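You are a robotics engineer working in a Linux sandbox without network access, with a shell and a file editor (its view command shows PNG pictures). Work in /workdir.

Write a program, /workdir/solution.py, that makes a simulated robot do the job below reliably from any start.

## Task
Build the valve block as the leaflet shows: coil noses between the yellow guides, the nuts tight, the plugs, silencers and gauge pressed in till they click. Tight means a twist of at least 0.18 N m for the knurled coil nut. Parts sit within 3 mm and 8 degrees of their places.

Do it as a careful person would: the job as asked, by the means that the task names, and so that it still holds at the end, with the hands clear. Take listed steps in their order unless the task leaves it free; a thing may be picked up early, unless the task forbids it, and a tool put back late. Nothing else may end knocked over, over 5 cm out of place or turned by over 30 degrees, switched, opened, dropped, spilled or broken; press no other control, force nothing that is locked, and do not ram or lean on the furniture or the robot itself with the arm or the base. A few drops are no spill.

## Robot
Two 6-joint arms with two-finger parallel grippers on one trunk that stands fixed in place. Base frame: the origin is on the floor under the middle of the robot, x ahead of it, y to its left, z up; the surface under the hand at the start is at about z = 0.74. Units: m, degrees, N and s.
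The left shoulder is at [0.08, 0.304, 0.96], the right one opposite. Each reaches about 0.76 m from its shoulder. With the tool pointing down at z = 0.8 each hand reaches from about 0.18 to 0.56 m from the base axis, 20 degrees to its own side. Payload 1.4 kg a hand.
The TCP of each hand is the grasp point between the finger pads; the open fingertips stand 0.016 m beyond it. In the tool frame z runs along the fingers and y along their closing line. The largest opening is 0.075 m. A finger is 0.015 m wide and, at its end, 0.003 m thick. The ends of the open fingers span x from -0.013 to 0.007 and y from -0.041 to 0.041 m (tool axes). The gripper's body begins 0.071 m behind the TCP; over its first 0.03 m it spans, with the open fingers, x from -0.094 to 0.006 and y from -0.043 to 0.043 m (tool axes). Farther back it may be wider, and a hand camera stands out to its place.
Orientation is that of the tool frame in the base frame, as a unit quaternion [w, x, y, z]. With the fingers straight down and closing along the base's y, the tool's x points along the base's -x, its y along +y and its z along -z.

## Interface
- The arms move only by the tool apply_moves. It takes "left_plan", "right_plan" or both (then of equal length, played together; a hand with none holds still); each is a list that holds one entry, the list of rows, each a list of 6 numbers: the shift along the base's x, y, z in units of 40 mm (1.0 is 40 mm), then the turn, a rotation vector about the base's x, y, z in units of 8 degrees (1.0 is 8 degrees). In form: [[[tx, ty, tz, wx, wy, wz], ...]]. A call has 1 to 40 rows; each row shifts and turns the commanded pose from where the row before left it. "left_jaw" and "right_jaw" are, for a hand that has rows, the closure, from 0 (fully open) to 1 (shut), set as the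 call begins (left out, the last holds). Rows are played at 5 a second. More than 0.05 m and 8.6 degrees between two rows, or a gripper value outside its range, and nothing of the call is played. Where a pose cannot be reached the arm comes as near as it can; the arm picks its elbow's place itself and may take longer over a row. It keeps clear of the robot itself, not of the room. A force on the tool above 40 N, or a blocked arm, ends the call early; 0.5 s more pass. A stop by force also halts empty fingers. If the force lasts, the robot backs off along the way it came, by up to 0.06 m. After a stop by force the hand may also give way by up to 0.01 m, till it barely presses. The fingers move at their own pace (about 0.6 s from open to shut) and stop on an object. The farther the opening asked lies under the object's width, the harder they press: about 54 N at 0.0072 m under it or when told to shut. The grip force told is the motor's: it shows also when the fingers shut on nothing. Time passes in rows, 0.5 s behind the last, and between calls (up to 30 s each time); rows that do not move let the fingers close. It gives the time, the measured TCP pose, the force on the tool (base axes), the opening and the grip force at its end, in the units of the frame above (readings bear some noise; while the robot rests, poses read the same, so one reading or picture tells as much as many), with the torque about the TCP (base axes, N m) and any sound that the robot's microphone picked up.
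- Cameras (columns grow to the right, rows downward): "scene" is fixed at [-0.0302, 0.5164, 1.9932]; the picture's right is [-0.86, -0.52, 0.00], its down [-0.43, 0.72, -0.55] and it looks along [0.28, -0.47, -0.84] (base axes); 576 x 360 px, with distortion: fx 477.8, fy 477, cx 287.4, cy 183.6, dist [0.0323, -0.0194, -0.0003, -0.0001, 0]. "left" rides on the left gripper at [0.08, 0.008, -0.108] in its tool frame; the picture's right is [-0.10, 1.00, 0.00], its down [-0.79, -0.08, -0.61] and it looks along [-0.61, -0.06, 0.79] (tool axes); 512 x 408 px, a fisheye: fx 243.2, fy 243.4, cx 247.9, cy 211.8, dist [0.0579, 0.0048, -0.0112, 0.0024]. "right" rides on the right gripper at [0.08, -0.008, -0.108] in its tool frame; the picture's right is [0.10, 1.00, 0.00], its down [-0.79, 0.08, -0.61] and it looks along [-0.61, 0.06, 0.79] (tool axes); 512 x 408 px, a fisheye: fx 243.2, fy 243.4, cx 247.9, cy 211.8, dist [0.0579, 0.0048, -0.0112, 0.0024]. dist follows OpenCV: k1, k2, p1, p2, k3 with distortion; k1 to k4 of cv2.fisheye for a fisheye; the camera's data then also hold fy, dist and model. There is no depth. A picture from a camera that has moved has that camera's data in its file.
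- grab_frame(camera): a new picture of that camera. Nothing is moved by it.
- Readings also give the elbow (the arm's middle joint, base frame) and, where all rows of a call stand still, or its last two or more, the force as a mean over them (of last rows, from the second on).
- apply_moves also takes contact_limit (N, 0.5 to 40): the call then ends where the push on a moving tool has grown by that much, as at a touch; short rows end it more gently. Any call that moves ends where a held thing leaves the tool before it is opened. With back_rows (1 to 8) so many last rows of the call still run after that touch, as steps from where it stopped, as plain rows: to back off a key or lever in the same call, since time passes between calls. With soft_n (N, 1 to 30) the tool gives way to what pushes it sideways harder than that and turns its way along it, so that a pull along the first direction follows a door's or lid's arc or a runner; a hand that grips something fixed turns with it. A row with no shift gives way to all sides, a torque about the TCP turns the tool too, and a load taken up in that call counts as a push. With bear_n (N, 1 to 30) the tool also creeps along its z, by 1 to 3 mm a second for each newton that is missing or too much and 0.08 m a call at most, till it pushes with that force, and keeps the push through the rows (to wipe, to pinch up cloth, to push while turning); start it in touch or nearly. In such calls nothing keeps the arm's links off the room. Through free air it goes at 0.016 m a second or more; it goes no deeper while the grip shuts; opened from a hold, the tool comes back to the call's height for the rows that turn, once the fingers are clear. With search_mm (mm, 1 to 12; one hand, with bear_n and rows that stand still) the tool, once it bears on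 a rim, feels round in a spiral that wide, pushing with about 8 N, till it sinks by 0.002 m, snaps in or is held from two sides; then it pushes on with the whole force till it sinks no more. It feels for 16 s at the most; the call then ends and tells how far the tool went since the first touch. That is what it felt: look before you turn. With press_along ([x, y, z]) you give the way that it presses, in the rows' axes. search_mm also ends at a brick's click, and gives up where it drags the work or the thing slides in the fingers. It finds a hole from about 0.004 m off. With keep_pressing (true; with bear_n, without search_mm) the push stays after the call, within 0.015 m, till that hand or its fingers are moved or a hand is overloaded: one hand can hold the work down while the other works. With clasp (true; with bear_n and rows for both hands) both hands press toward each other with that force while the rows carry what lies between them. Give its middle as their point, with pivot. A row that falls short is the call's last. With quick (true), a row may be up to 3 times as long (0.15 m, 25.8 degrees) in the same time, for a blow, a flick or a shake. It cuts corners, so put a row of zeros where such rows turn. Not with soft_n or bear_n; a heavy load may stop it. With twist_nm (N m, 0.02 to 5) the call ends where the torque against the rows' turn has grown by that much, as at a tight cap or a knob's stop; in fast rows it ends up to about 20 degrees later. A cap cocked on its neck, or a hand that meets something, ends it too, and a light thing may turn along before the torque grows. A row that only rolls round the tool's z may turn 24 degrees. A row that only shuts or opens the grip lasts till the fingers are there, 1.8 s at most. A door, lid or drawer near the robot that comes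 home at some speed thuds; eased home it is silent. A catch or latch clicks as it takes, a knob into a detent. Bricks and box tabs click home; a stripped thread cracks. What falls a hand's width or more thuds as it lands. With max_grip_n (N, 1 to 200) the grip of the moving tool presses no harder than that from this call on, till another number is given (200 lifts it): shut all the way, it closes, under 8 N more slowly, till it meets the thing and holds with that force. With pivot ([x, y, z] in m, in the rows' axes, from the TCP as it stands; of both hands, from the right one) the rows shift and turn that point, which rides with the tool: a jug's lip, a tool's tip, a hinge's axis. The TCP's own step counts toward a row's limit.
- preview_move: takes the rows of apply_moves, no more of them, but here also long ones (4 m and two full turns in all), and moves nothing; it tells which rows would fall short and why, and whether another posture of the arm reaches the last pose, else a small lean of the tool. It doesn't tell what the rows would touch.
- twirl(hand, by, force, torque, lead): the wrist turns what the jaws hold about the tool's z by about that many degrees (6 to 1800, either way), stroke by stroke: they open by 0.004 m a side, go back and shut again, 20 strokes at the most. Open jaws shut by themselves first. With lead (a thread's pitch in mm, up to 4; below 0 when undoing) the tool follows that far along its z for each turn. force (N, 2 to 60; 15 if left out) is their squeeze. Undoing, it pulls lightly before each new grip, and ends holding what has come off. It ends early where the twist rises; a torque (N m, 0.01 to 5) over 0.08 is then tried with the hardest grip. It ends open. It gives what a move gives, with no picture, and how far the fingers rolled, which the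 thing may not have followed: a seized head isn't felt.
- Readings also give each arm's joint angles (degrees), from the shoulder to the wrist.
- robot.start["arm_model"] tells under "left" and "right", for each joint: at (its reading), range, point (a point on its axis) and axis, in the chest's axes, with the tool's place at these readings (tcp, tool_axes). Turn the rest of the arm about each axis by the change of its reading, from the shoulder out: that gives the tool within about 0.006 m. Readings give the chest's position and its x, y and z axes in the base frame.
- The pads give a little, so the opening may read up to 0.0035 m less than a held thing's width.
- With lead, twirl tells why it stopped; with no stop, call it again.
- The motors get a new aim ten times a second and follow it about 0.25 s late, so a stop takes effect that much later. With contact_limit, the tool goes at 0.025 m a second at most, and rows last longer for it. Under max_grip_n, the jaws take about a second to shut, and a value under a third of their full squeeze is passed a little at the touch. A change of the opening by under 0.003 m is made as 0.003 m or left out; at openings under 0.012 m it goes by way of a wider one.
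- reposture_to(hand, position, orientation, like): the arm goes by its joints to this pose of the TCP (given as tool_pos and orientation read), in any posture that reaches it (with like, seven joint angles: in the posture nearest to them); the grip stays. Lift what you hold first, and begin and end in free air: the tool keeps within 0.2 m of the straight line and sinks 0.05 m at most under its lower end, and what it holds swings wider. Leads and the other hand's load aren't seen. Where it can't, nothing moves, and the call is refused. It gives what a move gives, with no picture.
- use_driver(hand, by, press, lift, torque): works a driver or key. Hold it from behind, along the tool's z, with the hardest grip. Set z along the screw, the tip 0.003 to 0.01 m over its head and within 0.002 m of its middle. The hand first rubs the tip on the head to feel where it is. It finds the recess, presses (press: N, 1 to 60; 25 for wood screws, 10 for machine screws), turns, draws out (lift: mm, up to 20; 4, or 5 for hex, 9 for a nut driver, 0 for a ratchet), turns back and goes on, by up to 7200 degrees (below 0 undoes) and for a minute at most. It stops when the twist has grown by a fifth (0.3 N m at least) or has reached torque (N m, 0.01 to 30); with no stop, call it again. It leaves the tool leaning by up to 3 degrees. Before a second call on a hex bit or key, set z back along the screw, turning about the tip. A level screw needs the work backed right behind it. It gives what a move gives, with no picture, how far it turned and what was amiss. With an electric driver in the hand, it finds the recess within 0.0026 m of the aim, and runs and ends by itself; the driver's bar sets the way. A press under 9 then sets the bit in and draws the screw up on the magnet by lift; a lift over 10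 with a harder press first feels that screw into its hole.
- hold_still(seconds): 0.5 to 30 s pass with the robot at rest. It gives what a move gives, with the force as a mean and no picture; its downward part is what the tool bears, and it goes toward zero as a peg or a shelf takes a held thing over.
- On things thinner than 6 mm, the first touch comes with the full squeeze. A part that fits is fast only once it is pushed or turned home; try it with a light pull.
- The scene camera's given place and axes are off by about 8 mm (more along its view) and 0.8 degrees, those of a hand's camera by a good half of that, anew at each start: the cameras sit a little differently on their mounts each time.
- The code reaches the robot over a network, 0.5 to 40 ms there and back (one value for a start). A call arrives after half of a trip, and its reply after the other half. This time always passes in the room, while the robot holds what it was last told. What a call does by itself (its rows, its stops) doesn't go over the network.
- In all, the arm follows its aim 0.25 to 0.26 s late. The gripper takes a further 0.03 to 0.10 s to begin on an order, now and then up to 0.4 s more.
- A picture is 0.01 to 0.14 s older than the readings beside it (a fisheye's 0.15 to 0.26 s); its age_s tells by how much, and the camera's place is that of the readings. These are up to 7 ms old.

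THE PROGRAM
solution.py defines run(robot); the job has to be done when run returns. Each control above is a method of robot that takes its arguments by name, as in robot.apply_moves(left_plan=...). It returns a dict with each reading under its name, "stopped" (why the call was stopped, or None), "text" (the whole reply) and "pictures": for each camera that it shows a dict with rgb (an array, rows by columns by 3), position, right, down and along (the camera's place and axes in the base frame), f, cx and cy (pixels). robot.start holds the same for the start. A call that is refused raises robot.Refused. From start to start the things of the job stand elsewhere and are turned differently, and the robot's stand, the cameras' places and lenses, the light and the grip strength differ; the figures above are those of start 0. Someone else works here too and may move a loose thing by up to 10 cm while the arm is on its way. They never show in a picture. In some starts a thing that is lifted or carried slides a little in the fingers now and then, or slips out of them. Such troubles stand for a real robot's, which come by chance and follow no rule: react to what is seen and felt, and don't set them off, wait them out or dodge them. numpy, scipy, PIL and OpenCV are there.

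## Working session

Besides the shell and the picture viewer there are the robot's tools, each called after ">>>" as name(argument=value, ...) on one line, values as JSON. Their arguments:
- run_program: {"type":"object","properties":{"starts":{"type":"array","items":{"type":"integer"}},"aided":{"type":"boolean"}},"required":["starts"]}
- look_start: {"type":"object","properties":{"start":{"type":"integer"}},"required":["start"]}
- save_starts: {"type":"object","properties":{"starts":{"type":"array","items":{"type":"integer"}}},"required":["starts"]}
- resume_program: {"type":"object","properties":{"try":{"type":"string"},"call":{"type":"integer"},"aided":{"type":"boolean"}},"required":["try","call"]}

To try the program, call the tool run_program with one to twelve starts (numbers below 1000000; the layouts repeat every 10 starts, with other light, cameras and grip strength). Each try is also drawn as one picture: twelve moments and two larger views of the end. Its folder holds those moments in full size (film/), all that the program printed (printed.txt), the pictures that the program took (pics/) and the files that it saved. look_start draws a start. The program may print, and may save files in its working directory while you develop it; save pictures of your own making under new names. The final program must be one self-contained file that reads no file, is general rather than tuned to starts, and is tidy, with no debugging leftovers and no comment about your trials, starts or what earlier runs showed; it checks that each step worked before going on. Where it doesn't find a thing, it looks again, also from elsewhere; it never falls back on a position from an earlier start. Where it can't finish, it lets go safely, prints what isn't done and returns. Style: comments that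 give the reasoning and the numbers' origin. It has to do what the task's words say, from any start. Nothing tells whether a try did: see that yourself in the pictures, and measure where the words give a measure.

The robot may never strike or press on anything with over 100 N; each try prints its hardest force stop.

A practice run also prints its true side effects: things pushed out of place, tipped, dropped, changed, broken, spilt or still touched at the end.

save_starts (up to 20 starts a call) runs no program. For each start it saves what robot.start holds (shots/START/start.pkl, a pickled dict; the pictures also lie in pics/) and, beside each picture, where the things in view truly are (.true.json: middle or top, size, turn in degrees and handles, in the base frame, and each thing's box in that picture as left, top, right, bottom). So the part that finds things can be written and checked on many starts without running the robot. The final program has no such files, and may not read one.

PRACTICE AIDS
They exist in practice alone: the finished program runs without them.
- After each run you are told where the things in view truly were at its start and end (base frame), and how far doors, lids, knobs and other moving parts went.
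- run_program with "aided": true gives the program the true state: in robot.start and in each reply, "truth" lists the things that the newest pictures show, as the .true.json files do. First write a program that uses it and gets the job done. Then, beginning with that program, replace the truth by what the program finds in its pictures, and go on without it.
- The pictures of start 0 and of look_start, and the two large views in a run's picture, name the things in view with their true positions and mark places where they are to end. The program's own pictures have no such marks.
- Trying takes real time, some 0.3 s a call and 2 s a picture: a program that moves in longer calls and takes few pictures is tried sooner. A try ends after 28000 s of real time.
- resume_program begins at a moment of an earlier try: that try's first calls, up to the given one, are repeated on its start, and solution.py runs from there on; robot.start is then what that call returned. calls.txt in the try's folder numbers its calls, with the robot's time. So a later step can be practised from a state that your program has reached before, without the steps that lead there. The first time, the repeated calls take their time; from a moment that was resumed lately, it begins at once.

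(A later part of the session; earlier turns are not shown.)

```bash
cd /workdir; cat src/50_arm.py src/70_plan.py
```

```text
# ---------------------------------------------------------------------------
# Moving an arm.  In plain rows the joints act as known springs, so a force can
# be set by where the command is put.
# ---------------------------------------------------------------------------

class Trouble(Exception):
    """A step did not come off; the job looks again and plans anew."""


class Unreachable(Trouble):
    """No pose or way was found, and nothing has moved."""


# N mm per rad, from the force read while a hand was led against the bench.
JOINT_STIFFNESS = np.array([80, 80, 80, 10, 10, 10]) * 1000.0
FULL_SQUEEZE = 200      # this number lifts the limit on the grip


def hand_down(azimuth, tilt):
    """The tool's axes with a level closing line, the fingers tilted from straight down toward an azimuth."""
    return rotation(UP * azimuth) @ rotation((0, -tilt, 0)) @ np.diag([-1.0, 1.0, -1.0])


class Arm:
    def __init__(self, robot, side):
        self.robot, self.side = robot, side
        self.mirror = 1 if side == "right" else -1
        model = robot.start["arm_model"][side]
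        self.shoulder = 1000 * (np.array(robot.start["chest position"]) + (*model["point"][0][:2], model["point"][1][2]))
        # The part in the fingers, and its pose in the tool frame: now, and as it was taken.
        self.held, self.grip, self.first_grip = None, None, None
        self.gain, self.heard = None, ""
        self._read(robot.start)
        self.first_picture = robot.start["pictures"][side]
        self.calibration = Calibration(self.shoulder, inverse(self.reading) @ View(self.first_picture).pose)
        self.rebase()

    def _call(self, control, **arguments):
        try:
            reply = control(**arguments)
        except self.robot.Refused as refusal:
            raise Trouble(f"refused: {refusal}") from None
        self._read(reply)
        return reply

    def _read(self, reply):
        w, x, y, z = reply[self.side + "_orientation"]
        self.reading = pose(1000 * np.array(reply[self.side + "_tool_pos"]), Rotation.from_quat([x, y, z, w]).as_matrix())
        self.q = joints_for(self.shoulder, self.reading)
        self.opening = 1000 * reply[self.side + "_width"]
        self.force = np.array(reply[self.side + "_wrist_force"])
        self.joint_angles = reply[self.side + "_joint angles"]
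        self.heard += " ".join(line for line in reply["text"].splitlines() if line.startswith("heard"))
        if self.held:
            self.held.pose = self.tool @ self.grip

    def rebase(self):
        """Rows are steps from the command, which is not told; sending the arm to where it is makes it known."""
        self.command = self.reading
        x, y, z, w = Rotation.from_matrix(self.command[:3, :3]).as_quat()
        self._call(self.robot.reposture_to, hand=self.side, position=list(self.command[:3, 3] / 1000),
                   orientation=[w, x, y, z], like=self.joint_angles)

    @property
    def tool(self):
        return self.calibration.tool(self.q)

    @property
    def slide(self):
        """How far the held part has come down in the fingers."""
        return (self.tool @ self.first_grip)[2, 3] - (self.tool @ self.grip)[2, 3]

    @property
    def aim(self):
        """The commanded joint angles."""
        return joints_for(self.shoulder, self.command)

    def play(self, path, opening=None, **options):
        """Command these joint angles, one set to a row; too long a step is split.

        Gives False where a limit on the twist ended the move; any other stop is trouble.
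        """
        poses = [self.command]
        for goal in forward(self.shoulder, within_limits(np.array(path)))[0]:
            start, step = poses[-1], difference(goal, poses[-1])
            count = int(max(norm(step[:3]) / 45, norm(step[3:]) / (8.4 * DEG))) + 1
            poses += [blend(start, goal, (k + 1) / count) for k in range(count)]
        if opening is not None:
            options[self.side + "_jaw"] = float(np.clip(1 - opening / FULL_OPENING, 0, 1))
        for first in range(0, len(poses) - 1, 40):
            batch = poses[first:first + 41]
            rows = [(difference(b, a) / np.repeat([40, 8 * DEG], 3)).round(7).tolist() for a, b in zip(batch, batch[1:])]
            reply = self._call(self.robot.apply_moves, **{self.side + "_plan": [rows]}, **options)
            # A row that falls short ends the call too.
            stopped = reply["stopped"] or "out of reach" * ("out of reach" in reply["text"])
            self.command = batch[-1]
            if stopped:
                self.rebase()
            # No part is as thin as 10 mm where it is held.
            if self.held and self.opening < 10:
                self.held.state, self.held = "lost", None
                raise Trouble("the part slipped out of the fingers")
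            if stopped and "torque grew" in stopped:
                return False
            if stopped:
                raise Trouble(stopped)
        return True

    def set_opening(self, opening, squeeze=FULL_SQUEEZE):
        self.play([self.q], opening, max_grip_n=squeeze)

    def line(self, *goals, step=10.0):
        """Joint angles along straight lines from the tool's pose through these, `step` mm apart."""
        start, tools = self.tool, []
        for goal in goals:
            way = difference(goal, start)
            count = int(max(norm(way[:3]), 200 * norm(way[3:])) / step) + 1
            tools += [blend(start, goal, (k + 1) / count) for k in range(count)]
            start = goal
        return self.calibration.joints(np.array(tools))

    def glide(self, *goals, step=10.0, opening=None):
        """Two still rows at the end let the arm come to rest before a picture is taken."""
        path = self.line(*goals, step=step)
        self.play([*path, path[-1], path[-1]], opening)

    def settle(self, goal, point, across, along, tries=5):
        """Bring a point of the tool frame within these distances (level, upright) of its goal.

        The joints stick and slip by about a millimetre, so this takes a few goes; to
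        correct the whole miss at each would make the hand swing up and down.
        """
        for _ in range(tries):
            miss = carry(goal, point) - carry(self.tool, point)
            if norm(miss[:2]) < across and abs(miss[2]) < along:
                return
            strain = np.clip(self.aim - self.q, -0.8 * DEG, 0.8 * DEG)
            self.play([self.q + strain + 0.7 * (self.calibration.joints(goal) - self.q)] * 4)

    def bearing(self, q, force):
        """The command at which the held part's foot, at joint angles q, pushes down with this force."""
        tool, points, axes = forward(self.shoulder, q + self.calibration.error[:6])
        return q - force * jacobian(points, axes, carry(tool, self.grip[:3, 3]))[2] / JOINT_STIFFNESS

    def press(self, goal, force, step=2.0):
        """Lower the held part to this pose of the tool, push with a force, and ease off to 2 N.

        The joints that move it sideways keep their strain, so that they stay put.
        """
        path = self.line(goal, step=step) + np.clip(self.aim - self.q, -0.3 * DEG, 0.3 * DEG) * (1, 0, 0, 0, 1, 1)
        forces = [*np.linspace(0, force, int(force / 4) + 3)[1:], force, force, force, force / 2 + 1, 2, 2]
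        self.play([*path, *(self.bearing(path[-1], f) for f in forces)])

    def holds_fast(self):
        """Whether the held part stays down under a light pull: 14 mm of command, about 6 N."""
        q, start = self.q, self.tool[2, 3]
        pull = 14 / (self.calibration.tool(self.bearing(q, -1))[2, 3] - start)
        self.play([self.bearing(q, -share * pull) for share in (0.2, 0.4, 0.6, 0.8, 1, 1, 1)])
        fast = self.tool[2, 3] - start < 3.5
        self.play([self.q] * 2)
        return fast

    def feel_in(self, force, reach):
        """Let the robot feel for the hole under the held part and push it in with this force."""
        down = -UP @ (self.calibration.local @ self.calibration.base)[:3, :3]
        self._call(self.robot.apply_moves, **{self.side + "_plan": [[[0] * 6] * 3]}, bear_n=force, search_mm=reach,
                   press_along=down.tolist())
        self.rebase()

    def picture(self):
        return self.robot.grab_frame(camera=self.side)["pictures"][self.side]

    def meet_camera(self, pictures):
        """Learn the camera's colours from a picture of the bench, and its place from the open fingers."""
        self.gain = View(pictures[0]).gain
        self.calibration.mount = find_mount([self.first_picture, *pictures], self.calibration.mount, self.mirror)

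    def view(self, picture, q, opening):
        """The picture, with its camera where the calibration puts it."""
        view = View(picture, self.gain)
        hide_hand(view, self.calibration.mount, opening)
        view.q = q
        view.pose, view.covariance = self.calibration.camera(q)
        return view
# ---------------------------------------------------------------------------
# Choosing grips and ways.  With the fingers straight down an arm reaches only
# about 500 mm, so far places need a tilted hand, and where no one grip suits
# both ends a part is set down on the bench in between and taken anew.
# ---------------------------------------------------------------------------

# The grip point's height on the part and its distance beyond the TCP; then, for each side
# from which the part can be taken: the azimuth, the width there and the y of its middle.
HOLDS = {
    "coil": (19, 6, [(0, 42.5, -6.45), (90, 24, 0), (180, 42.5, -6.45), (270, 24, 0)]),
    "nut": (11, 9, [(0, 25.6, 0)]),
    "plug": (24, 8, [(0, 15.4, 0), (90, 21, 0)]),
    "silencer": (34, 3, [(0, 15.6, 0)]),
    "gauge": (33, 6, [(0, 39.4, 0)]),
}
# A fallen part is taken at this height on it, from any side, and with the very fingertips if need be.
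WAISTS = {"coil": 15, "nut": 10, "plug": 19, "silencer": 32, "gauge": 32.5}
# At this tilt an upright push passes through the soft wrist joints and does not bend them.
BEST_TILT = 13
GAP = 11.0          # by how much the fingers open wider than a part
# The trunk's plate ends at this x and z, and an upper arm is this thick, by where preview_move finds the body in the way.
PLATE_FRONT, PLATE_TOP, LINK_RADIUS = 165.0, 856.0, 46.0


class Grip:
    """A way to hold a part: `tool` is the hand's pose in the part's frame.

    The pads close along the y axis of `line`, a pose at the grip point, and `tilt` turns the hand
    about that axis.  In a rough grip the part may swing round, so its width there is only a guess.
    """

    def __init__(self, line, width, tilt, depth, rough=False):
        self.tool = line @ pose(matrix=hand_down(0, tilt * DEG)) @ pose(-UP * depth)
        self.width, self.tilt, self.rough = width, tilt, rough


def side_grips(kind, height, tilts, depths):
    return [Grip(upright(0, middle, height, azimuth * DEG), width, tilt, depth)
            for azimuth, width, middle in HOLDS[kind][2] for tilt in tilts for depth in depths]


def rough_grips(kind):
    """Grips from every direction, each centred on the part's extent along its closing line."""
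    shape, waist, grips = SHAPES[kind], UP * WAISTS[kind], []
    for azimuth, slant in itertools.product(np.arange(0, PERIOD[kind] or 1e-3, 30 * DEG), range(-90, 91, 30)):
        turn = rotation(UP * azimuth) @ rotation((slant * DEG, 0, 0))
        low, high = -shape.depth(turn[:, 1]), shape.depth(-turn[:, 1])
        line = pose(waist + turn[:, 1] * ((low + high) / 2 - waist @ turn[:, 1]), turn)
        grips += [Grip(line, round(high - low), tilt, depth, True) for tilt in range(-180, 180, 15) for depth in (10, 14.5, 17.5)]
    return grips


GRIPS = {kind: side_grips(kind, height, range(-30, 61, 5), [depth]) for kind, (height, depth, _) in HOLDS.items()}
FALLEN_GRIPS = {kind: side_grips(kind, height, range(-180, 180, 5), (10, 14.5)) for kind, height in WAISTS.items()}


def turned_like(kind, place, model):
    """Of the poses that cannot be told from `place`, the one whose turn is nearest to the model's."""
    turn = yaw_of(inverse(place) @ model)
    return place @ upright(0, 0, 0, turn - wrap(turn, PERIOD[kind]) if PERIOD[kind] else turn)


@functools.lru_cache(None)
def hand_balls(opening, mirror):
    """Balls (x, y, z, radius) that stand for the hand in the tool frame, as it meets the bench at various tilts."""
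    back, waist, instep, heel = np.array([(-7, 2.5, 15.5), (-28, 2, -12), (-52, 2, -36), (-90.5, 3, -50)])
    blade = np.vstack([between(TIP, KNEE, 5), between(KNEE, HIP, 4)[1:], between(TIP, KNEE, 3) * (1, 0, 1),
                       between(back, waist, 5), between(waist, instep, 3)[1:], between(instep, heel, 3)[1:],
                       [(1, 3, 15.5), (-2, 5, 0), (-8, 6, -12), (-14, 11, -32), (-30, 12, -50), (-90.5, 20, -50)]])
    balls = [np.c_[on_finger(blade, opening, finger), np.zeros(len(blade))] for finger in (1, -1)]
    side = max(31, opening / 2 + 13)
    balls += [[(x, y, z, 13) for x in (-82, -56, -30, -3) for y, z in ((-side, -75), (0, -75), (side, -75), (-31, -93), (31, -93))],
              [(84, -8 * mirror, -116, 18), (40, 0, -118, 12), (-44, 0, -125, 42), (-44, 0, -166, 48)]]
    return np.vstack(balls)


def placed(balls, tools):
    return balls[:, :3] @ np.swapaxes(tools[:, :3, :3], 1, 2) + tools[:, None, :3, 3]


def off_the_body(arm, tools, balls):
    """The balls' distances from the robot itself, which its controller reckons from the readings."""
    readings, joints, _ = forward(arm.shoulder, arm.calibration.joints(tools))
    points, root, link = placed(balls, readings), joints[:, 1:2], joints[:, 2:3] - joints[:, 1:2]
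    along = np.clip(((points - root) * link).sum(-1, keepdims=True) / UPPER_ARM ** 2, 0, 1)
    return np.minimum(norm(points - root - along * link) - LINK_RADIUS,
                      np.maximum(points[..., 0] - PLATE_FRONT, points[..., 2] - PLATE_TOP))


def room(world, arm, tools, opening, without=(), load=None):
    """The least gap between the hand at each pose and what is known; `load` adds the balls of a held part."""
    balls = hand_balls(round(opening), arm.mirror)
    if load is not None:
        balls = np.vstack([balls, load])
    points = placed(balls, tools)
    right, left = world.bench_sides()
    gaps = np.minimum.reduce([points[..., 2] - BENCH_TOP, points[..., 1] - right - 25, left + 60 - points[..., 1],
                              off_the_body(arm, tools, balls) - 20])
    for body in world.scene(*without):
        local = carry(inverse(body.pose), points)
        outside = np.maximum(body.shape.corners[0] - local, local - body.shape.corners[-1]).max(-1)
        near = outside < balls[:, 3] + 25
        # The leaflet's place is known less well than the others'.
        gaps[near] = np.minimum(gaps[near], body.shape.clearance(local[near]) - 8 * (body is world.leaflet))
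    return (gaps - balls[:, 3]).min(1)


def slack(arm, tools):
    """How far the joints stay from their limits at these poses.

    A nearly straight elbow has little reach left in it, so there 2.5 mm count as a degree.
    """
    q = arm.calibration.joints(tools)
    reach = (UPPER_ARM + FOREARM) * (np.cos((JOINT_LOW[2] - KINK) / 2) - np.cos(np.maximum(q[..., 2] - KINK, 0) / 2))
    return np.minimum(np.minimum(q - JOINT_LOW, JOINT_HIGH - q).min(-1), reach / 2.5 * DEG)


def mishaps_near(world, tools):
    """How often something went wrong with the hand at, or straight above, each of these poses."""
    count = np.zeros(len(tools))
    for mishap in world.mishaps:
        alike_turn = np.einsum("nij,ij->n", tools[:, :3, :3], mishap[:3, :3]) > 1 + 2 * np.cos(18 * DEG)
        count += alike_turn & (norm(tools[:, :2, 3] - mishap[:2, 3]) < 15)
    return count


def awkwardness(world, arm, tools, width, without, height):
    """A cost for coming straight down to each pose from this height; infinite where the hand cannot."""
    column = tools[:, None] + np.multiply.outer(np.linspace(0, height, 3), pose(UP) - np.eye(4))
    margin, cost = slack(arm, column).min(1), np.full(len(tools), np.inf)
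    able = margin > 2 * DEG
    if able.any():
        gap = room(world, arm, column[able].reshape(-1, 4, 4), width + GAP, without).reshape(able.sum(), -1).min(1)
        gap = np.minimum(gap, room(world, arm, tools[able], width, without))
        cost[able] = np.where(gap > 1, 6 / np.clip(gap, 1, 12) + 6 * DEG / np.minimum(margin[able], 20 * DEG), np.inf)
    return cost + 2 * mishaps_near(world, tools)


def grip_costs(world, arm, part, place, grips, height=28):
    """The awkwardness of each grip (columns) for each way round (rows) that the part may be at a place."""
    tools = alike(part.name, place)[:, None] @ np.array([grip.tool for grip in grips])
    widths, slant = np.array([grip.width for grip in grips]), np.abs(tools[..., 2, 1])
    costs = np.full(slant.shape, np.inf)
    for width in set(widths):
        # Only a hand that comes from above, its closing line near level, is worth working out.
        worth = (widths == width) & (tools[..., 2, 2] < -0.45) & (slant < 0.45)
        if worth.any():
            costs[worth] = awkwardness(world, arm, tools[worth], width, [part], height) + 6 * slant[worth]
    return costs


def seat_costs(world, arms, part, seat, grips):
    """For each arm (rows) and grip (columns), the awkwardness of pressing the part into its seat."""
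    pressing = np.array([((grip.tilt - BEST_TILT) / 22) ** 2 for grip in grips])
    return pressing + [grip_costs(world, arm, part, seat, grips, ENTRY[part.name][0] + 10).min(0) for arm in arms]


def free_spots(world, arms, count=4):
    """Places on the bare bench, well away from all things and its edges, that both arms reach best."""
    roomy = cv2.erode(world.bare.astype(np.uint8), np.ones((9, 9)), borderValue=0) > 0
    spots = MAP[roomy & (MAP[..., 0] >= PLATE_FRONT + 115)]
    gap = np.min([body.shape.clearance(carry(inverse(body.pose), spots)) for body in world.scene()], axis=0)
    cost = np.max([norm(spots[:, :2] - arm.shoulder[:2]) for arm in arms], axis=0) - 2 * np.minimum(gap, 90)
    return [place for _, place in distinct(zip(-cost[gap > 45], map(pose, spots[gap > 45])), 110, 1, count)]


def plan_leg(world, arms, parts, seat):
    """The next carry that brings one of these like parts toward the seat, or None.

    Gives the arm, the part, its pose as it is to be gripped, the grip, and where it goes.  A
    grip turns a part by up to 90 degrees, so one that is upside down needs two stops on the bench.
    """
    if not parts:
        return None
    kind, fallen = parts[0].name, not stands(parts[0].pose)
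    grips = GRIPS[kind] + FALLEN_GRIPS[kind] * fallen
    taking = np.array([[grip_costs(world, arm, part, part.pose, grips) for arm in arms] for part in parts])
    # In the very fingertips a part's place is some millimetres in doubt, so one that can stand is stood up first.
    spindly = kind in ("silencer", "gauge")
    doubt = 5 * (np.arange(len(grips)) >= len(GRIPS[kind])) * (not spindly)
    putting = onward = seat_costs(world, arms, parts[0], seat, grips) + doubt
    stops = []
    if (taking + putting[:, None]).min() > 6:
        turns = attitudes(kind, RESTS[kind][:1], 15) + attitudes(kind, RESTS[kind][1:] * fallen, 30)
        stops = [at_level(SHAPES[kind], spot @ turn, BENCH_TOP) for spot in free_spots(world, arms) for turn in turns]
    if stops:
        there = np.array([[grip_costs(world, arm, parts[0], stop, grips).min(0) for arm in arms] for stop in stops])
        # Each stop takes time and is one more chance for a slip; on a thin stem a part may topple.
        extra = np.array([5 if stands(stop) and spindly else 2.5 for stop in stops])
        for _ in range(3):
            via = there + ((there + onward).min((1, 2)) + extra)[:, None, None]
            onward = np.minimum(putting, via.min(0))
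    total = taking + onward[:, None]
    if np.isinf(total.min()):
        return None
    p, a, way_round, g = np.unravel_index(total.argmin(), total.shape)
    goal = seat if onward[a, g] == putting[a, g] else stops[via[:, a, g].argmin()]
    return arms[a], parts[p], alike(kind, parts[p].pose)[way_round], grips[g], goal


def plan_rescue(world, arms, parts):
    """Like `plan_leg`, but any grip will do, and the part only goes to the bare bench, where it can be dealt with."""
    kind = parts[0].name
    for grips in (GRIPS[kind] + FALLEN_GRIPS[kind], rough_grips(kind)):
        taking = np.array([[grip_costs(world, arm, part, part.pose, grips) for arm in arms] for part in parts])
        if np.isfinite(taking.min()):
            p, a, way_round, g = np.unravel_index(taking.argmin(), taking.shape)
            return arms[a], parts[p], alike(kind, parts[p].pose)[way_round], grips[g], None
    return None


def load_balls(arm):
    if not arm.held:
        return None
    shape = arm.held.shape
    middles = np.vstack([shape.middle - shape.half * UP, shape.middle + shape.half * UP])
    ring = np.array([(1, 1, 0), (1, -1, 0), (-1, 1, 0), (-1, -1, 0)]) * 0.85
    points = (middles[:, None] + ring * np.tile(shape.half, (2, 1))[:, None]).reshape(-1, 3)
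    return np.c_[carry(arm.grip, points), np.zeros(len(points))]


def joint_line(a, b):
    """From a to b in steps that move the tool by about 25 mm."""
    return between(a, b, int(np.abs((b - a) / (3, 3, 4, 5, 6, 8)).max() / DEG) + 2)[1:]


def way(world, arm, goal, opening):
    """Joint angles that lead to the goal: up, across and down, no higher than needed.

    A stretched arm swings on for most of a second, so four still rows end the way.
    """
    def raised(tool, rise):
        return within_limits(arm.calibration.joints(shifted(tool, UP * rise)))

    def gaps(path):
        return room(world, arm, arm.calibration.tool(path), opening, [arm.held], load_balls(arm))

    start, best = arm.tool, (-np.inf, None)
    for up, down in sorted(itertools.product((0, 25, 50, 90, 140, 200), repeat=2), key=sum):
        first = [raised(start, rise) for rise in np.linspace(0, up, int(up / 20) + 2)[1:]] if up else [arm.q]
        last = [raised(goal, rise) for rise in np.linspace(down, 0, int(down / 20) + 2)] if down else [raised(goal, 0)]
        middle = joint_line(first[-1], last[0])
        # Moving fast, the arm trails and sags by up to 15 mm; on a short way it keeps closer.
        spare = gaps(middle).min() - min(18, 0.3 * norm(goal[:3, 3] - start[:3, 3]))
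        if spare > best[0]:
            best = (spare, np.vstack([first, middle, last[1:] + last[-1:] * 4]))
        if spare > 0:
            break
    if best[0] < -12:
        raise Unreachable("no free way")
    return best[1]


def viewpoint(world, arm, point, distance, side, slope):
    """A hand pose that shows the point above the fingers, as near to this side and tilt (degrees) as the arm can."""
    toward = np.arctan2(*(point - arm.shoulder)[1::-1])
    choices = np.array(list(itertools.product(np.arange(-75, 76, 15), np.arange(-5, 60, 5), (1, 1.2, 1.5, 2, 2.6))))
    axes = np.array([hand_down(toward + turn * DEG, tilt * DEG) for turn, tilt, _ in choices])
    # This direction of the tool frame lies midway between the fingertips and the picture's top.
    sight = np.array([-0.3, 0, 0.954]) * distance * choices[:, 2:] + arm.calibration.mount[:3, 3]
    tools = np.array([pose(point - r @ s, r) for r, s in zip(axes, sight)])
    cost = np.abs(choices[:, 0] - side) / 20 + np.abs(choices[:, 1] - slope) / 15 + 5 * (choices[:, 2] - 1)
    able = slack(arm, tools) > 3 * DEG
    able[able] = room(world, arm, tools[able], FULL_OPENING, [arm.held], load_balls(arm)) > 22
    if not able.any():
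        raise Unreachable("no place to look from")
    return tools[able][cost[able].argmin()]
```

```bash
cd /workdir; cat src/60_world.py
```

```text
# ---------------------------------------------------------------------------
# What is where.  The manifold is bolted down and ties the two arms' pictures
# together; all else is loose and is fitted anew in every picture.
# ---------------------------------------------------------------------------

STOCK = {"solenoid holder": {"coil": 3, "nut": 3}, "fittings holder": {"plug": 3, "silencer": 2, "gauge": 1}}
# The y of each kind's row of places on its holder.
ROWS = {"coil": 36.0, "nut": -35.5, "plug": -35.8, "silencer": 30.5, "gauge": 30.5}
# After what turn about its own axis a part looks the same; 0 for a round one.
PERIOD = {"coil": 2 * np.pi, "nut": 0, "plug": np.pi, "silencer": 0, "gauge": 0}
# The ways a part can come to rest, from upright to upside down, as turns (degrees) about its own x and y.
RESTS = {kind: [pose(matrix=rotation(np.r_[turn, 0] * DEG)) for turn in [(0, 0), (0, 90), *turns, (0, 180)]]
         for kind, turns in {"coil": [(0, -90), (-90, 0), (90, 0)], "nut": [], "plug": [(90, 0)], "silencer": [], "gauge": []}.items()}
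# Heights of the level faces that a part can rest on: valves, block, its ends, plates and bench.
FLOORS = BENCH_TOP + np.array([62.7, 41, 32.5, 10, 0])
# Rightly placed, a model finds over 0.6 of its edge points; wrongly, under 0.3, or half
# where one corner of a holder fits.
MATCHED, HOLDER_MATCHED = 0.45, 0.55
MAP_CELL = 10.0
MAP = np.stack(np.meshgrid(np.arange(200, 800, MAP_CELL), np.arange(-900, 901, MAP_CELL), [BENCH_TOP], indexing="ij"), -1)[:, :, 0]


def alike(kind, place):
    """The poses that cannot be told from this one."""
    return np.array([place @ upright(0, 0, 0, a) for a in np.arange(0, 2 * np.pi - 1e-6, PERIOD[kind] or 10 * DEG)])


def stands(place):
    return lean_of(place) < 14 * DEG


def attitudes(kind, rests, step):
    """The part in each of these rests and at every turn that looks different, its middle at the origin."""
    shape, found = SHAPES[kind], []
    for rest in rests:
        period = PERIOD[kind] if abs(rest[2, 2]) > 0.99 else 2 * np.pi
        found += [upright(0, 0, 0, a) @ rest @ pose(-UP * shape.height / 2) for a in np.arange(0, period or 1e-3, step * DEG)]
    return found


def at_level(shape, place, level):
    """The pose, raised or lowered till the shape's lowest point is at this height."""
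    return shifted(place, UP * (level + shape.depth(place[2, :3]) - place[2, 3]))


def within_work_area(point):
    return MAP[0, 0, 0] < point[0] < MAP[-1, 0, 0]


class World:
    def __init__(self):
        self.manifold, self.leaflet = None, None
        self.holders, self.parts = [], []
        self.bare = np.zeros(MAP.shape[:2], bool)      # where bare bench has been seen
        self.mishaps = []                              # the hand's poses where something went wrong
        self.decoys = []                               # things that were taken for a holder

    def scene(self, *without):
        return [b for b in (self.manifold, self.leaflet, *self.holders, *self.parts)
                if b and b not in without and b.state != "lost"]

    def loose(self, kind=None):
        return [part for part in self.parts if part.state == "loose" and kind in (None, part.name)]

    def holder_under(self, point):
        """No part is so slim that it could stand on the bench within 4 mm of a holder."""
        for holder in self.holders:
            if (np.abs(carry(inverse(holder.pose), point)[:2]) < holder.shape.half[0, :2] + 4).all():
                return holder
        return None

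    def riders(self, holder):
        return [part for part in self.loose() if self.holder_under(part.middle) is holder]

    def over_manifold(self, point, margin=0):
        return (np.abs(carry(inverse(self.manifold.pose), point)[:2]) < self.manifold.shape.half[0, :2] + margin).all()

    def seats(self, kind):
        return self.manifold.pose @ np.array(SEATS[kind])

    def at_seat(self, part):
        """Whether a part is on a stem or in a port; beside one, it would be over 11 mm off."""
        offsets = self.seats(part.name)[:, :3, 3] - part.position
        return ((norm(offsets[:, :2]) < 10) & (np.abs(offsets[:, 2]) < ENTRY[part.name][0])).any()

    def crowded(self, part):
        """Whether a part may be resting on or against something other than the bench."""
        return any(body.shape.clearance(carry(inverse(body.pose), [part.middle]))[0] < part.shape.bound + 12
                   for body in self.scene(part))

    def floor_at(self, point):
        shape, spot = self.manifold.shape, carry(inverse(self.manifold.pose), point)
        under = (np.abs(spot - shape.middle) < shape.half)[:, :2].all(1) & (shape.half[:, :2].min(1) > 12)
        return BENCH_TOP + max([10 * bool(self.holder_under(point)), *shape.high[under, 2]])

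    def find_manifold(self, view, around, yaws, reach):
        """Its pose as this view has it, with the camera's height and lean put right; or None."""
        shape, camera = SHAPES["manifold"], view.pose
        for _, place in distinct(search(view, [], shape, [around @ upright(0, 0, 0, a) for a in yaws], reach, 6), 30, 0.4, 6):
            finer = search(view, [], shape, [place @ upright(0, 0, 0, a * DEG) for a in (-8, -4, 0, 4, 8)], 24, 3)
            body = Body("manifold", shape, max(finer, key=lambda match: match[0], default=(0, place))[1])
            share, count, information = fit(view, [body], {body: FIXED}, spread([120] * 3, [30] * 3), (6, 5, 4, 3, 2, 1.5))
            if share[body] > 0.55 and count[body] > 300:
                return body.pose, information
            view.pose = camera
        return None

    def anchor(self, arm, view, q):
        """Calibrate an arm from a view of the manifold, which is first searched for."""
        if self.manifold:
            found = self.find_manifold(view, self.manifold.pose, np.array([-10, 0, 10]) * DEG, 100)
        else:
            found = self.find_manifold(view, upright(500, 0, BENCH_TOP), np.arange(0, 360, 10) * DEG, 380)
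        if found:
            self.manifold = self.manifold or Body("manifold", SHAPES["manifold"], found[0])
            change = self.manifold.pose @ inverse(found[0])
            view.pose, turn = change @ view.pose, block_diag(change[:3, :3], change[:3, :3])
            arm.calibration.learn(q, view.pose, turn @ found[1] @ turn.T)
        return bool(found)

    def find_leaflet(self, views):
        """The leaflet is white just inside its border and darker just outside."""
        def border(grow):
            half, top = 211 + grow, 302 + grow
            return carry(LEAFLET_ON_STAND, np.vstack([between((0, -half, -grow), np.array((0, half, -grow)), 24)] + [
                between((0, s * half, 0), np.array((0, s * half, top)), 12) for s in (-1, 1)]))

        best = np.array([720.0, self.manifold.position[1], 0.0])
        for span, grow in (((160, 240, 16 * DEG), 14), ((25, 35, 4 * DEG), 4)):
            trials = best + span * np.stack(np.meshgrid(*(np.linspace(-1, 1, n) for n in (21, 21, 7))), -1).reshape(-1, 3)
            places, score = np.array([upright(x, y, BENCH_TOP, yaw) for x, y, yaw in trials]), 0
            for view in views:
                inner, outer = (view.project(border(g) @ np.swapaxes(places[:, :3, :3], 1, 2) + places[:, None, :3, 3])
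                                for g in (-grow, grow))
                step = np.log((view.sample(inner, view.rgb)[..., 0] + 15) / (view.sample(outer, view.rgb)[..., 0] + 15))
                white = view.sample(inner, view.rgb)[..., 0] > 135
                score = score + (np.clip(step, -0.3, 0.5) * (white & view.sees(inner) & view.sees(outer))).sum(1)
            best = trials[score.argmax()]
        if score.max() > 10:
            self.leaflet = Body("leaflet", SHAPES["leaflet"], upright(*best[:2], BENCH_TOP, best[2]) @ LEAFLET_ON_STAND)

    def map_bench(self, view):
        pixels = view.project(MAP)
        tone = tones(view.sample(pixels, view.rgb))
        self.bare |= view.sees(pixels) & (likeness(tone, 1) > 3 * commonness(tone))

    def bench_sides(self):
        """The y of the bench's right and left ends, as far as they were seen; a wall may stand there."""
        y = MAP[0, self.bare.sum(0) >= 12, 1]
        return (y.min(), y.max()) if len(y) else (-450.0, 450.0)

    def best_fit(self, view, body, matches, covariance, enough):
        """The match, refined, at which the body's edges fit best; None if none fits well enough."""
        scene, best = self.scene(body) + [body], (0, None)
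        start = {thing: thing.pose for thing in (body, *self.riders(body))}
        for weight, place in matches:
            for thing in start:
                thing.pose = place @ inverse(start[body]) @ start[thing]
            share, count, _ = fit(view, scene, {body: covariance(body)}, reaches=(4, 3, 2, 1.5))
            if share[body] > enough and count[body] >= 20:
                best = max(best, (weight * share[body], body.pose), key=lambda entry: entry[0])
        for thing, place in start.items():
            thing.pose = place
        return best[1]

    def find_holder(self, view, holder, around, yaws, reach):
        """Its grey changes much with the light, so its colour only proposes places and the edges decide.

        A holder that was moved is searched for nearby, where the best colour match is the right one.
        """
        count, enough = (1, 0.35) if holder.name in STOCK else (5, HOLDER_MATCHED)
        matches = search(view, self.scene(holder, *self.parts), holder.shape,
                         [around @ upright(0, 0, 0, a) for a in yaws], reach, 4)
        # The grey rail along the bench's back and the manifold's plate look much like a holder.
        matches = [(score, place) for score, place in matches if score > 1500 and within_work_area(place[:3, 3])
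                   and not self.over_manifold(place[:3, 3], 45)
                   and all(norm(place[:3, 3] - other.position) > 120 for other in self.holders if other is not holder)
                   and all(norm(place[:3, 3] - other.position) > 40 for other in self.decoys)]
        found = self.best_fit(view, holder, [(score ** 0.2, place) for score, place in distinct(matches, 20, 0.3, count)],
                              lambda body: spread((15, 15, 3), (1, 1, 5)), enough)
        if found is not None:
            self.move_holder(holder, upright(*found[:2, 3], BENCH_TOP, yaw_of(found)))
        return found is not None

    def find_holders(self, view):
        while len(self.holders) < len(STOCK):
            holder = Body("holder", SHAPES["holder"], np.eye(4))
            if not self.find_holder(view, holder, upright(500, view.pose[1, 3], BENCH_TOP), np.arange(0, 180, 7.5) * DEG, 380):
                break
            self.holders.append(holder)

    def put_to_rest(self, part):
        """Take out the lean and the height that the pictures' errors gave a part, unless they may be real."""
        ups = np.vstack([alike(part.name, rest)[:, 2, :3] for rest in RESTS[part.name]])
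        up = part.pose[:3, :3] @ ups[(ups @ part.pose[2, :3]).argmax()]
        straight = turned(part.pose, unit(np.cross(up, UP)) * np.arccos(min(up[2], 1)) * (up[2] > np.cos(14 * DEG)), part.middle)
        level = at_level(part.shape, straight, self.floor_at(part.middle))
        if abs(level[2, 3] - straight[2, 3]) < 3.5 or not self.crowded(part):
            part.pose = level

    def freedom(self, body):
        """How a body may differ from where it is thought to be; a nut or a fallen part may lean on a peg."""
        if body.name not in PERIOD:
            return FIXED if body is self.manifold else spread((4, 4, 0), (0, 0, 2))
        if stands(body.pose):
            return spread((4, 4, 0.4), (3, 3, 8) if body.name == "nut" else (0.7, 0.7, 8), body.pose[:3, :3].T)
        return spread((4, 4, 1.5), (4, 4, 8), body.pose[:3, :3].T)

    def guesses(self, view, part, around, reach, fallen):
        """Poses within `reach` of a place at which the colours suggest the part, with their scores."""
        scene, kind, matches = self.scene(part), part.name, []
        turns = attitudes(kind, RESTS[kind], 20) if fallen else attitudes(kind, RESTS[kind][:1], 15)
        # The view of a tall thing changes with its place, so the area is searched in tiles.
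        tiles = np.arange(-int(reach / 80 + 0.49), int(reach / 80 + 0.49) + 1) * 80
        for x, y in itertools.product(around[0] + tiles, around[1] + tiles):
            middle = np.array([x, y, self.floor_at((x, y, BENCH_TOP))])
            cell = max(1.2, norm(middle - view.pose[:3, 3]) / 240)
            places = [at_level(part.shape, shifted(turn, middle), middle[2]) for turn in turns]
            matches += search(view, scene, part.shape, places, min(reach, 44), cell, 2)
        matches = [(score, self.grounded(view, part, place)) for score, place in sorted(matches, key=lambda m: -m[0])[:200]
                   if score > 0.5 * part.shape.radius * part.shape.height]
        return [(score, place) for score, place in matches if (fallen or place[2, 3] < BENCH_TOP + 12) and self.vacant(part, place)]

    def vacant(self, part, place):
        """Whether no other part is known to be there; no two middles come nearer than 15 mm."""
        middle = carry(place, UP * part.shape.height / 2)
        return all(norm(middle - other.middle) > 13 for other in self.scene(part) if other.name in PERIOD)

    def suspects(self, view, part, around):
        """The two likeliest places of a lost part's middle; a true match scores over its radius times its height."""
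        shape = part.shape
        spots = [(score, pose(carry(place, UP * shape.height / 2))) for score, place in self.guesses(view, part, around, 110, True)]
        return [spot[:3, 3] for score, spot in distinct(spots, 25, 1, 2) if score > shape.radius * shape.height]

    def find_part(self, view, part, around, reach):
        """The pose of a standing part within `reach` of a place; where the colours fail, it may still be in a nest."""
        matches = distinct(self.guesses(view, part, around, reach, False), 6, 0.6, 4)
        nests = [holder.pose @ upright(x, ROWS[part.name], 10) for holder in self.holders for x in NESTS
                 if part.name in STOCK.get(holder.name, ())]
        matches += [(1, nest) for nest in nests if norm(nest[:3, 3] - around) < reach and self.vacant(part, nest)]
        return self.best_fit(view, part, matches, self.freedom, MATCHED)

    def crossed(self, views, part, places, reach):
        """Each pose, with its score, moved to where the lines of sight to its best matches cross."""
        tables = [(view.pose[:3, 3], search(view, self.scene(part), part.shape, places, reach, 1.3, 1)) for view in views]
        tables, half = [(eye, table) for eye, table in tables if table], UP * part.shape.height / 2
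        matches = []
        for k, place in enumerate(places):
            middle = carry(place, half)
            sights = [(eye - middle, unit(carry(table[k][1], half) - eye)) for eye, table in tables]
            # A slight pull to the old place settles the distance where the lines are all alike.
            normal = sum(np.eye(3) - np.outer(sight, sight) for _, sight in sights) + 0.02 * np.eye(3)
            shift = np.linalg.solve(normal, sum((eye - sight * (sight @ eye) for eye, sight in sights), np.zeros(3)))
            matches.append((sum(table[k][0] for _, table in tables), shifted(place, shift)))
        return matches

    def make_out(self, views, part):
        """Settle how a part lies, leaning or not, from pictures of several sides; gives the share of edges found."""
        spins = np.arange(0, PERIOD[part.name] or 1e-3, 30 * DEG)
        rests = [pose(matrix=rotation((0, tilt * DEG, 0)) @ rotation(UP * spin))
                 for tilt in range(0, 181, 30) for spin in (spins if tilt % 180 else [0])]
        matches = self.crossed(views, part, [shifted(turn, part.middle) for turn in attitudes(part.name, rests, 30)], 20)
        scene, cameras, best = self.scene(part) + [part], [view.pose for view in views], (0, part.pose)
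        for _, part.pose in distinct(matches, 6, 40 * DEG, 8):
            for step in (12, 6):
                turns = np.array(list(itertools.product((-step, 0, step), repeat=3))) * DEG
                _, part.pose = max(self.crossed(views, part, [turned(part.pose, turn, part.middle) for turn in turns], 4),
                                   key=lambda match: match[0])
            fit(views[0], scene, {part: spread([2] * 3, [5] * 3)}, block_diag(*[spread([1] * 3, [0.1] * 3)] * len(views)),
                (4, 3, 2, 1.5), views[1:])
            found = np.array([[result[part] for result in fit(view, scene, {part: FIXED}, reaches=[1.5])[:2]] for view in views])
            share = found[:, 0] @ found[:, 1] / (found[:, 1].sum() + 10)
            best = max(best, (share, part.pose), key=lambda entry: entry[0])
            for view, camera in zip(views, cameras):
                view.pose = camera
        part.pose = best[1]
        return best[0]

    def grounded(self, view, part, place):
        """The pose, slid along the line of sight onto the first face that can bear it."""
        middle = carry(place, UP * part.shape.height / 2)
        sight = (middle - view.pose[:3, 3]) / (middle[2] - view.pose[2, 3])
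        for level in FLOORS:
            slide = sight * (at_level(part.shape, place, level) - place)[2, 3]
            if self.floor_at(middle + slide) > level - 1:
                break
        return shifted(place, slide)

    def unseen(self, holder):
        """The kinds of the parts that belong on a holder and have not been seen yet, one entry to a part."""
        stocks = [STOCK[holder.name]] if holder.name in STOCK else STOCK.values()
        return [kind for stock in stocks for kind, count in stock.items()
                for _ in range(count - sum(part.name == kind for part in self.parts))]

    def find_stock(self, view, holder):
        absent = set()
        for kind in self.unseen(holder):
            part = Body(kind, SHAPES[kind], holder.pose)
            part.pose = None if kind in absent else self.find_part(view, part, holder.position, 110)
            if part.pose is None:
                absent.add(kind)
            else:
                self.parts.append(part)

    def name_holder(self, holder):
        """Tell from the parts on a holder which one it is and which way round it stands."""
        on_it = self.riders(holder)
        if holder.name not in STOCK and len(on_it) >= 3:
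            holder.name = max(STOCK, key=lambda name: sum(part.name in STOCK[name] for part in on_it))
            holder.shape = SHAPES[holder.name]
            if sum(carry(inverse(holder.pose), part.position)[1] * ROWS[part.name] for part in on_it) < 0:
                holder.pose = holder.pose @ upright(0, 0, 0, np.pi)

    def in_view(self, view, body):
        """Near enough, and seen steeply enough, for the picture to tell its place to a millimetre."""
        offset = body.middle - view.pose[:3, 3]
        return (norm(offset) < 340 and norm(offset[:2]) < -2 * offset[2]
                and view.sees(view.project(carry(body.pose, body.shape.corners))).any())

    def move_holder(self, holder, place):
        """Move a holder, and with it the parts on it."""
        for part in self.riders(holder):
            part.pose = place @ inverse(holder.pose) @ part.pose
        holder.pose = place

    def match(self, view, bodies):
        """Fit the camera and these bodies to the picture, leaving all where they were.

        In a new posture the camera may be 10 mm off, more than edges can bridge, so other
        places are tried.  Gives the poses found, and what `fit` gives.
        """
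        def shifts():
            yield ORIGIN
            if count.get(self.manifold, 0) > 200:
                yield -best_shift(view, self.scene(), [self.manifold], 12, 12)
            yield from (7 * UP, -7 * UP)

        start, best = {thing: thing.pose for thing in (view, *self.holders, *self.parts)}, (-1,)
        for shift in shifts():
            view.pose = shifted(view.pose, shift)
            for holder in set(bodies) & set(self.holders):
                self.move_holder(holder, shifted(holder.pose, best_shift(view, self.scene(), [holder, *self.riders(holder)], 16)))
            share, count, information = fit(view, self.scene(), {body: self.freedom(body) for body in bodies},
                                            view.covariance, (7, 5, 3, 2, 1.5))
            quality = np.average(list(share.values()), weights=np.clip(list(count.values()), 1e-3, 150)) - 0.05 * shift.any()
            best = max(best, (quality, {thing: thing.pose for thing in start}, share, count, information), key=lambda entry: entry[0])
            for thing, place in start.items():
                thing.pose = place
            if best[0] > 0.68:
                break
        return best[1:]

    def track(self, arm, view):
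        """Bring the camera and the loose things in view up to date; gives the parts that were found."""
        for part in self.loose():
            self.put_to_rest(part)
        dropped = []
        for attempt in range(3):
            bodies = [body for body in (*self.holders, *self.loose()) if self.in_view(view, body)] + [self.manifold]
            bodies = [body for body in bodies if body not in dropped]
            if not bodies:
                break
            poses, share, count, information = self.match(view, bodies)
            lost = [body for body in bodies if body.name not in PERIOD and share[body] < MATCHED and count[body] > 0]
            if not lost:
                view.pose = poses[view]
                arm.calibration.learn(arm.q, view.pose, information)
                for holder in set(bodies) & set(self.holders):
                    self.move_holder(holder, poses[holder])
                    holder.state = "loose" if count[holder] > 60 else holder.state
                # The undersides of fallen parts are modelled less well, and may glint.
                seen = [part for part in self.loose() if part in bodies and count[part] >= 20
                        and share[part] > (0.5 if stands(part.pose) else 0.3)]
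                for part in seen:
                    part.pose = poses[part]
                return seen
            for body in lost:
                if body is self.manifold:
                    found = not attempt and count[body] > 300 and self.in_view(view, body) and self.anchor(arm, view, arm.q)
                else:
                    found = not attempt and count[body] > 60 and self.find_holder(view, body, body.pose, np.arange(-88, 89, 4) * DEG, 130)
                    body.state = "doubtful" if count[body] > 60 else body.state
                dropped += [] if found else [body]
        return []

    def check_grip(self, arm, view):
        """See how the held part lies between the pads; False if it does not show there.

        One picture tells little along the line of sight.  So the part is taken to lie as it
        was gripped, but for a slide, which its weight makes a downward one.
        """
        part, tool = arm.held, arm.tool
        start, ahead = tool @ arm.first_grip, unit(np.cross(tool[:3, 1], UP))
        axes = start[:3, :3].T @ np.c_[ahead, tool[:3, 1], np.cross(ahead, tool[:3, 1])]
        best = (MATCHED - 0.05, None)
        for forth, down in ((0, 0), (0, 4), (0, 8), (0, -4), (0, 12), (4, 2), (-4, 2), (5, 8), (-5, 8), (0, 17), (0, 22), (0, 27)):
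            part.pose = shifted(start, forth * ahead - down * UP)
            # The farther it has slid, the more freely it swings.
            loose = spread((0.6, 0.3, 4), (0.3, max(2, down / 2), 0.5), axes)
            share, count, _ = fit(view, self.scene(), {part: loose}, reaches=(4, 3, 2, 1.5))
            best = max(best, (share[part] * (count[part] >= 15) - 0.02 * abs(forth), part.pose), key=lambda entry: entry[0])
            if best[0] > 0.65:
                break
        if best[1] is not None:
            arm.grip = inverse(tool) @ best[1]
        part.pose = tool @ arm.grip
        return best[1] is not None

    def look(self, arm):
        """Take a picture and bring the world up to date; gives the view and the parts seen in it."""
        view = arm.view(arm.picture(), arm.q, arm.opening)
        seen = self.track(arm, view)
        return view, seen + [arm.held] * bool(arm.held and self.check_grip(arm, view))

    def look_closer(self, arm, views, parts):
        """Add a picture to those of a descent toward these parts, and fit them all together.

        The lines of sight cross, which gives the distance.  Gives the parts that ought to show and do not.
        """
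        views.insert(0, arm.view(arm.picture(), arm.q, arm.opening))
        poses, covariance = arm.calibration.cameras([view.q for view in views])
        for view, place in zip(views, poses):
            view.pose = place
        bodies = [*parts, self.manifold, *(holder for holder in self.holders if self.in_view(views[-1], holder))]
        share, count, information = fit(views[0], self.scene(), {body: self.freedom(body) for body in bodies},
                                        covariance, (5, 3, 2, 1.5), views[1:])
        arm.calibration.learn(arm.q, views[0].pose, information)
        return [part for part in parts if share[part] < 0.25 and count[part] >= 20]
```

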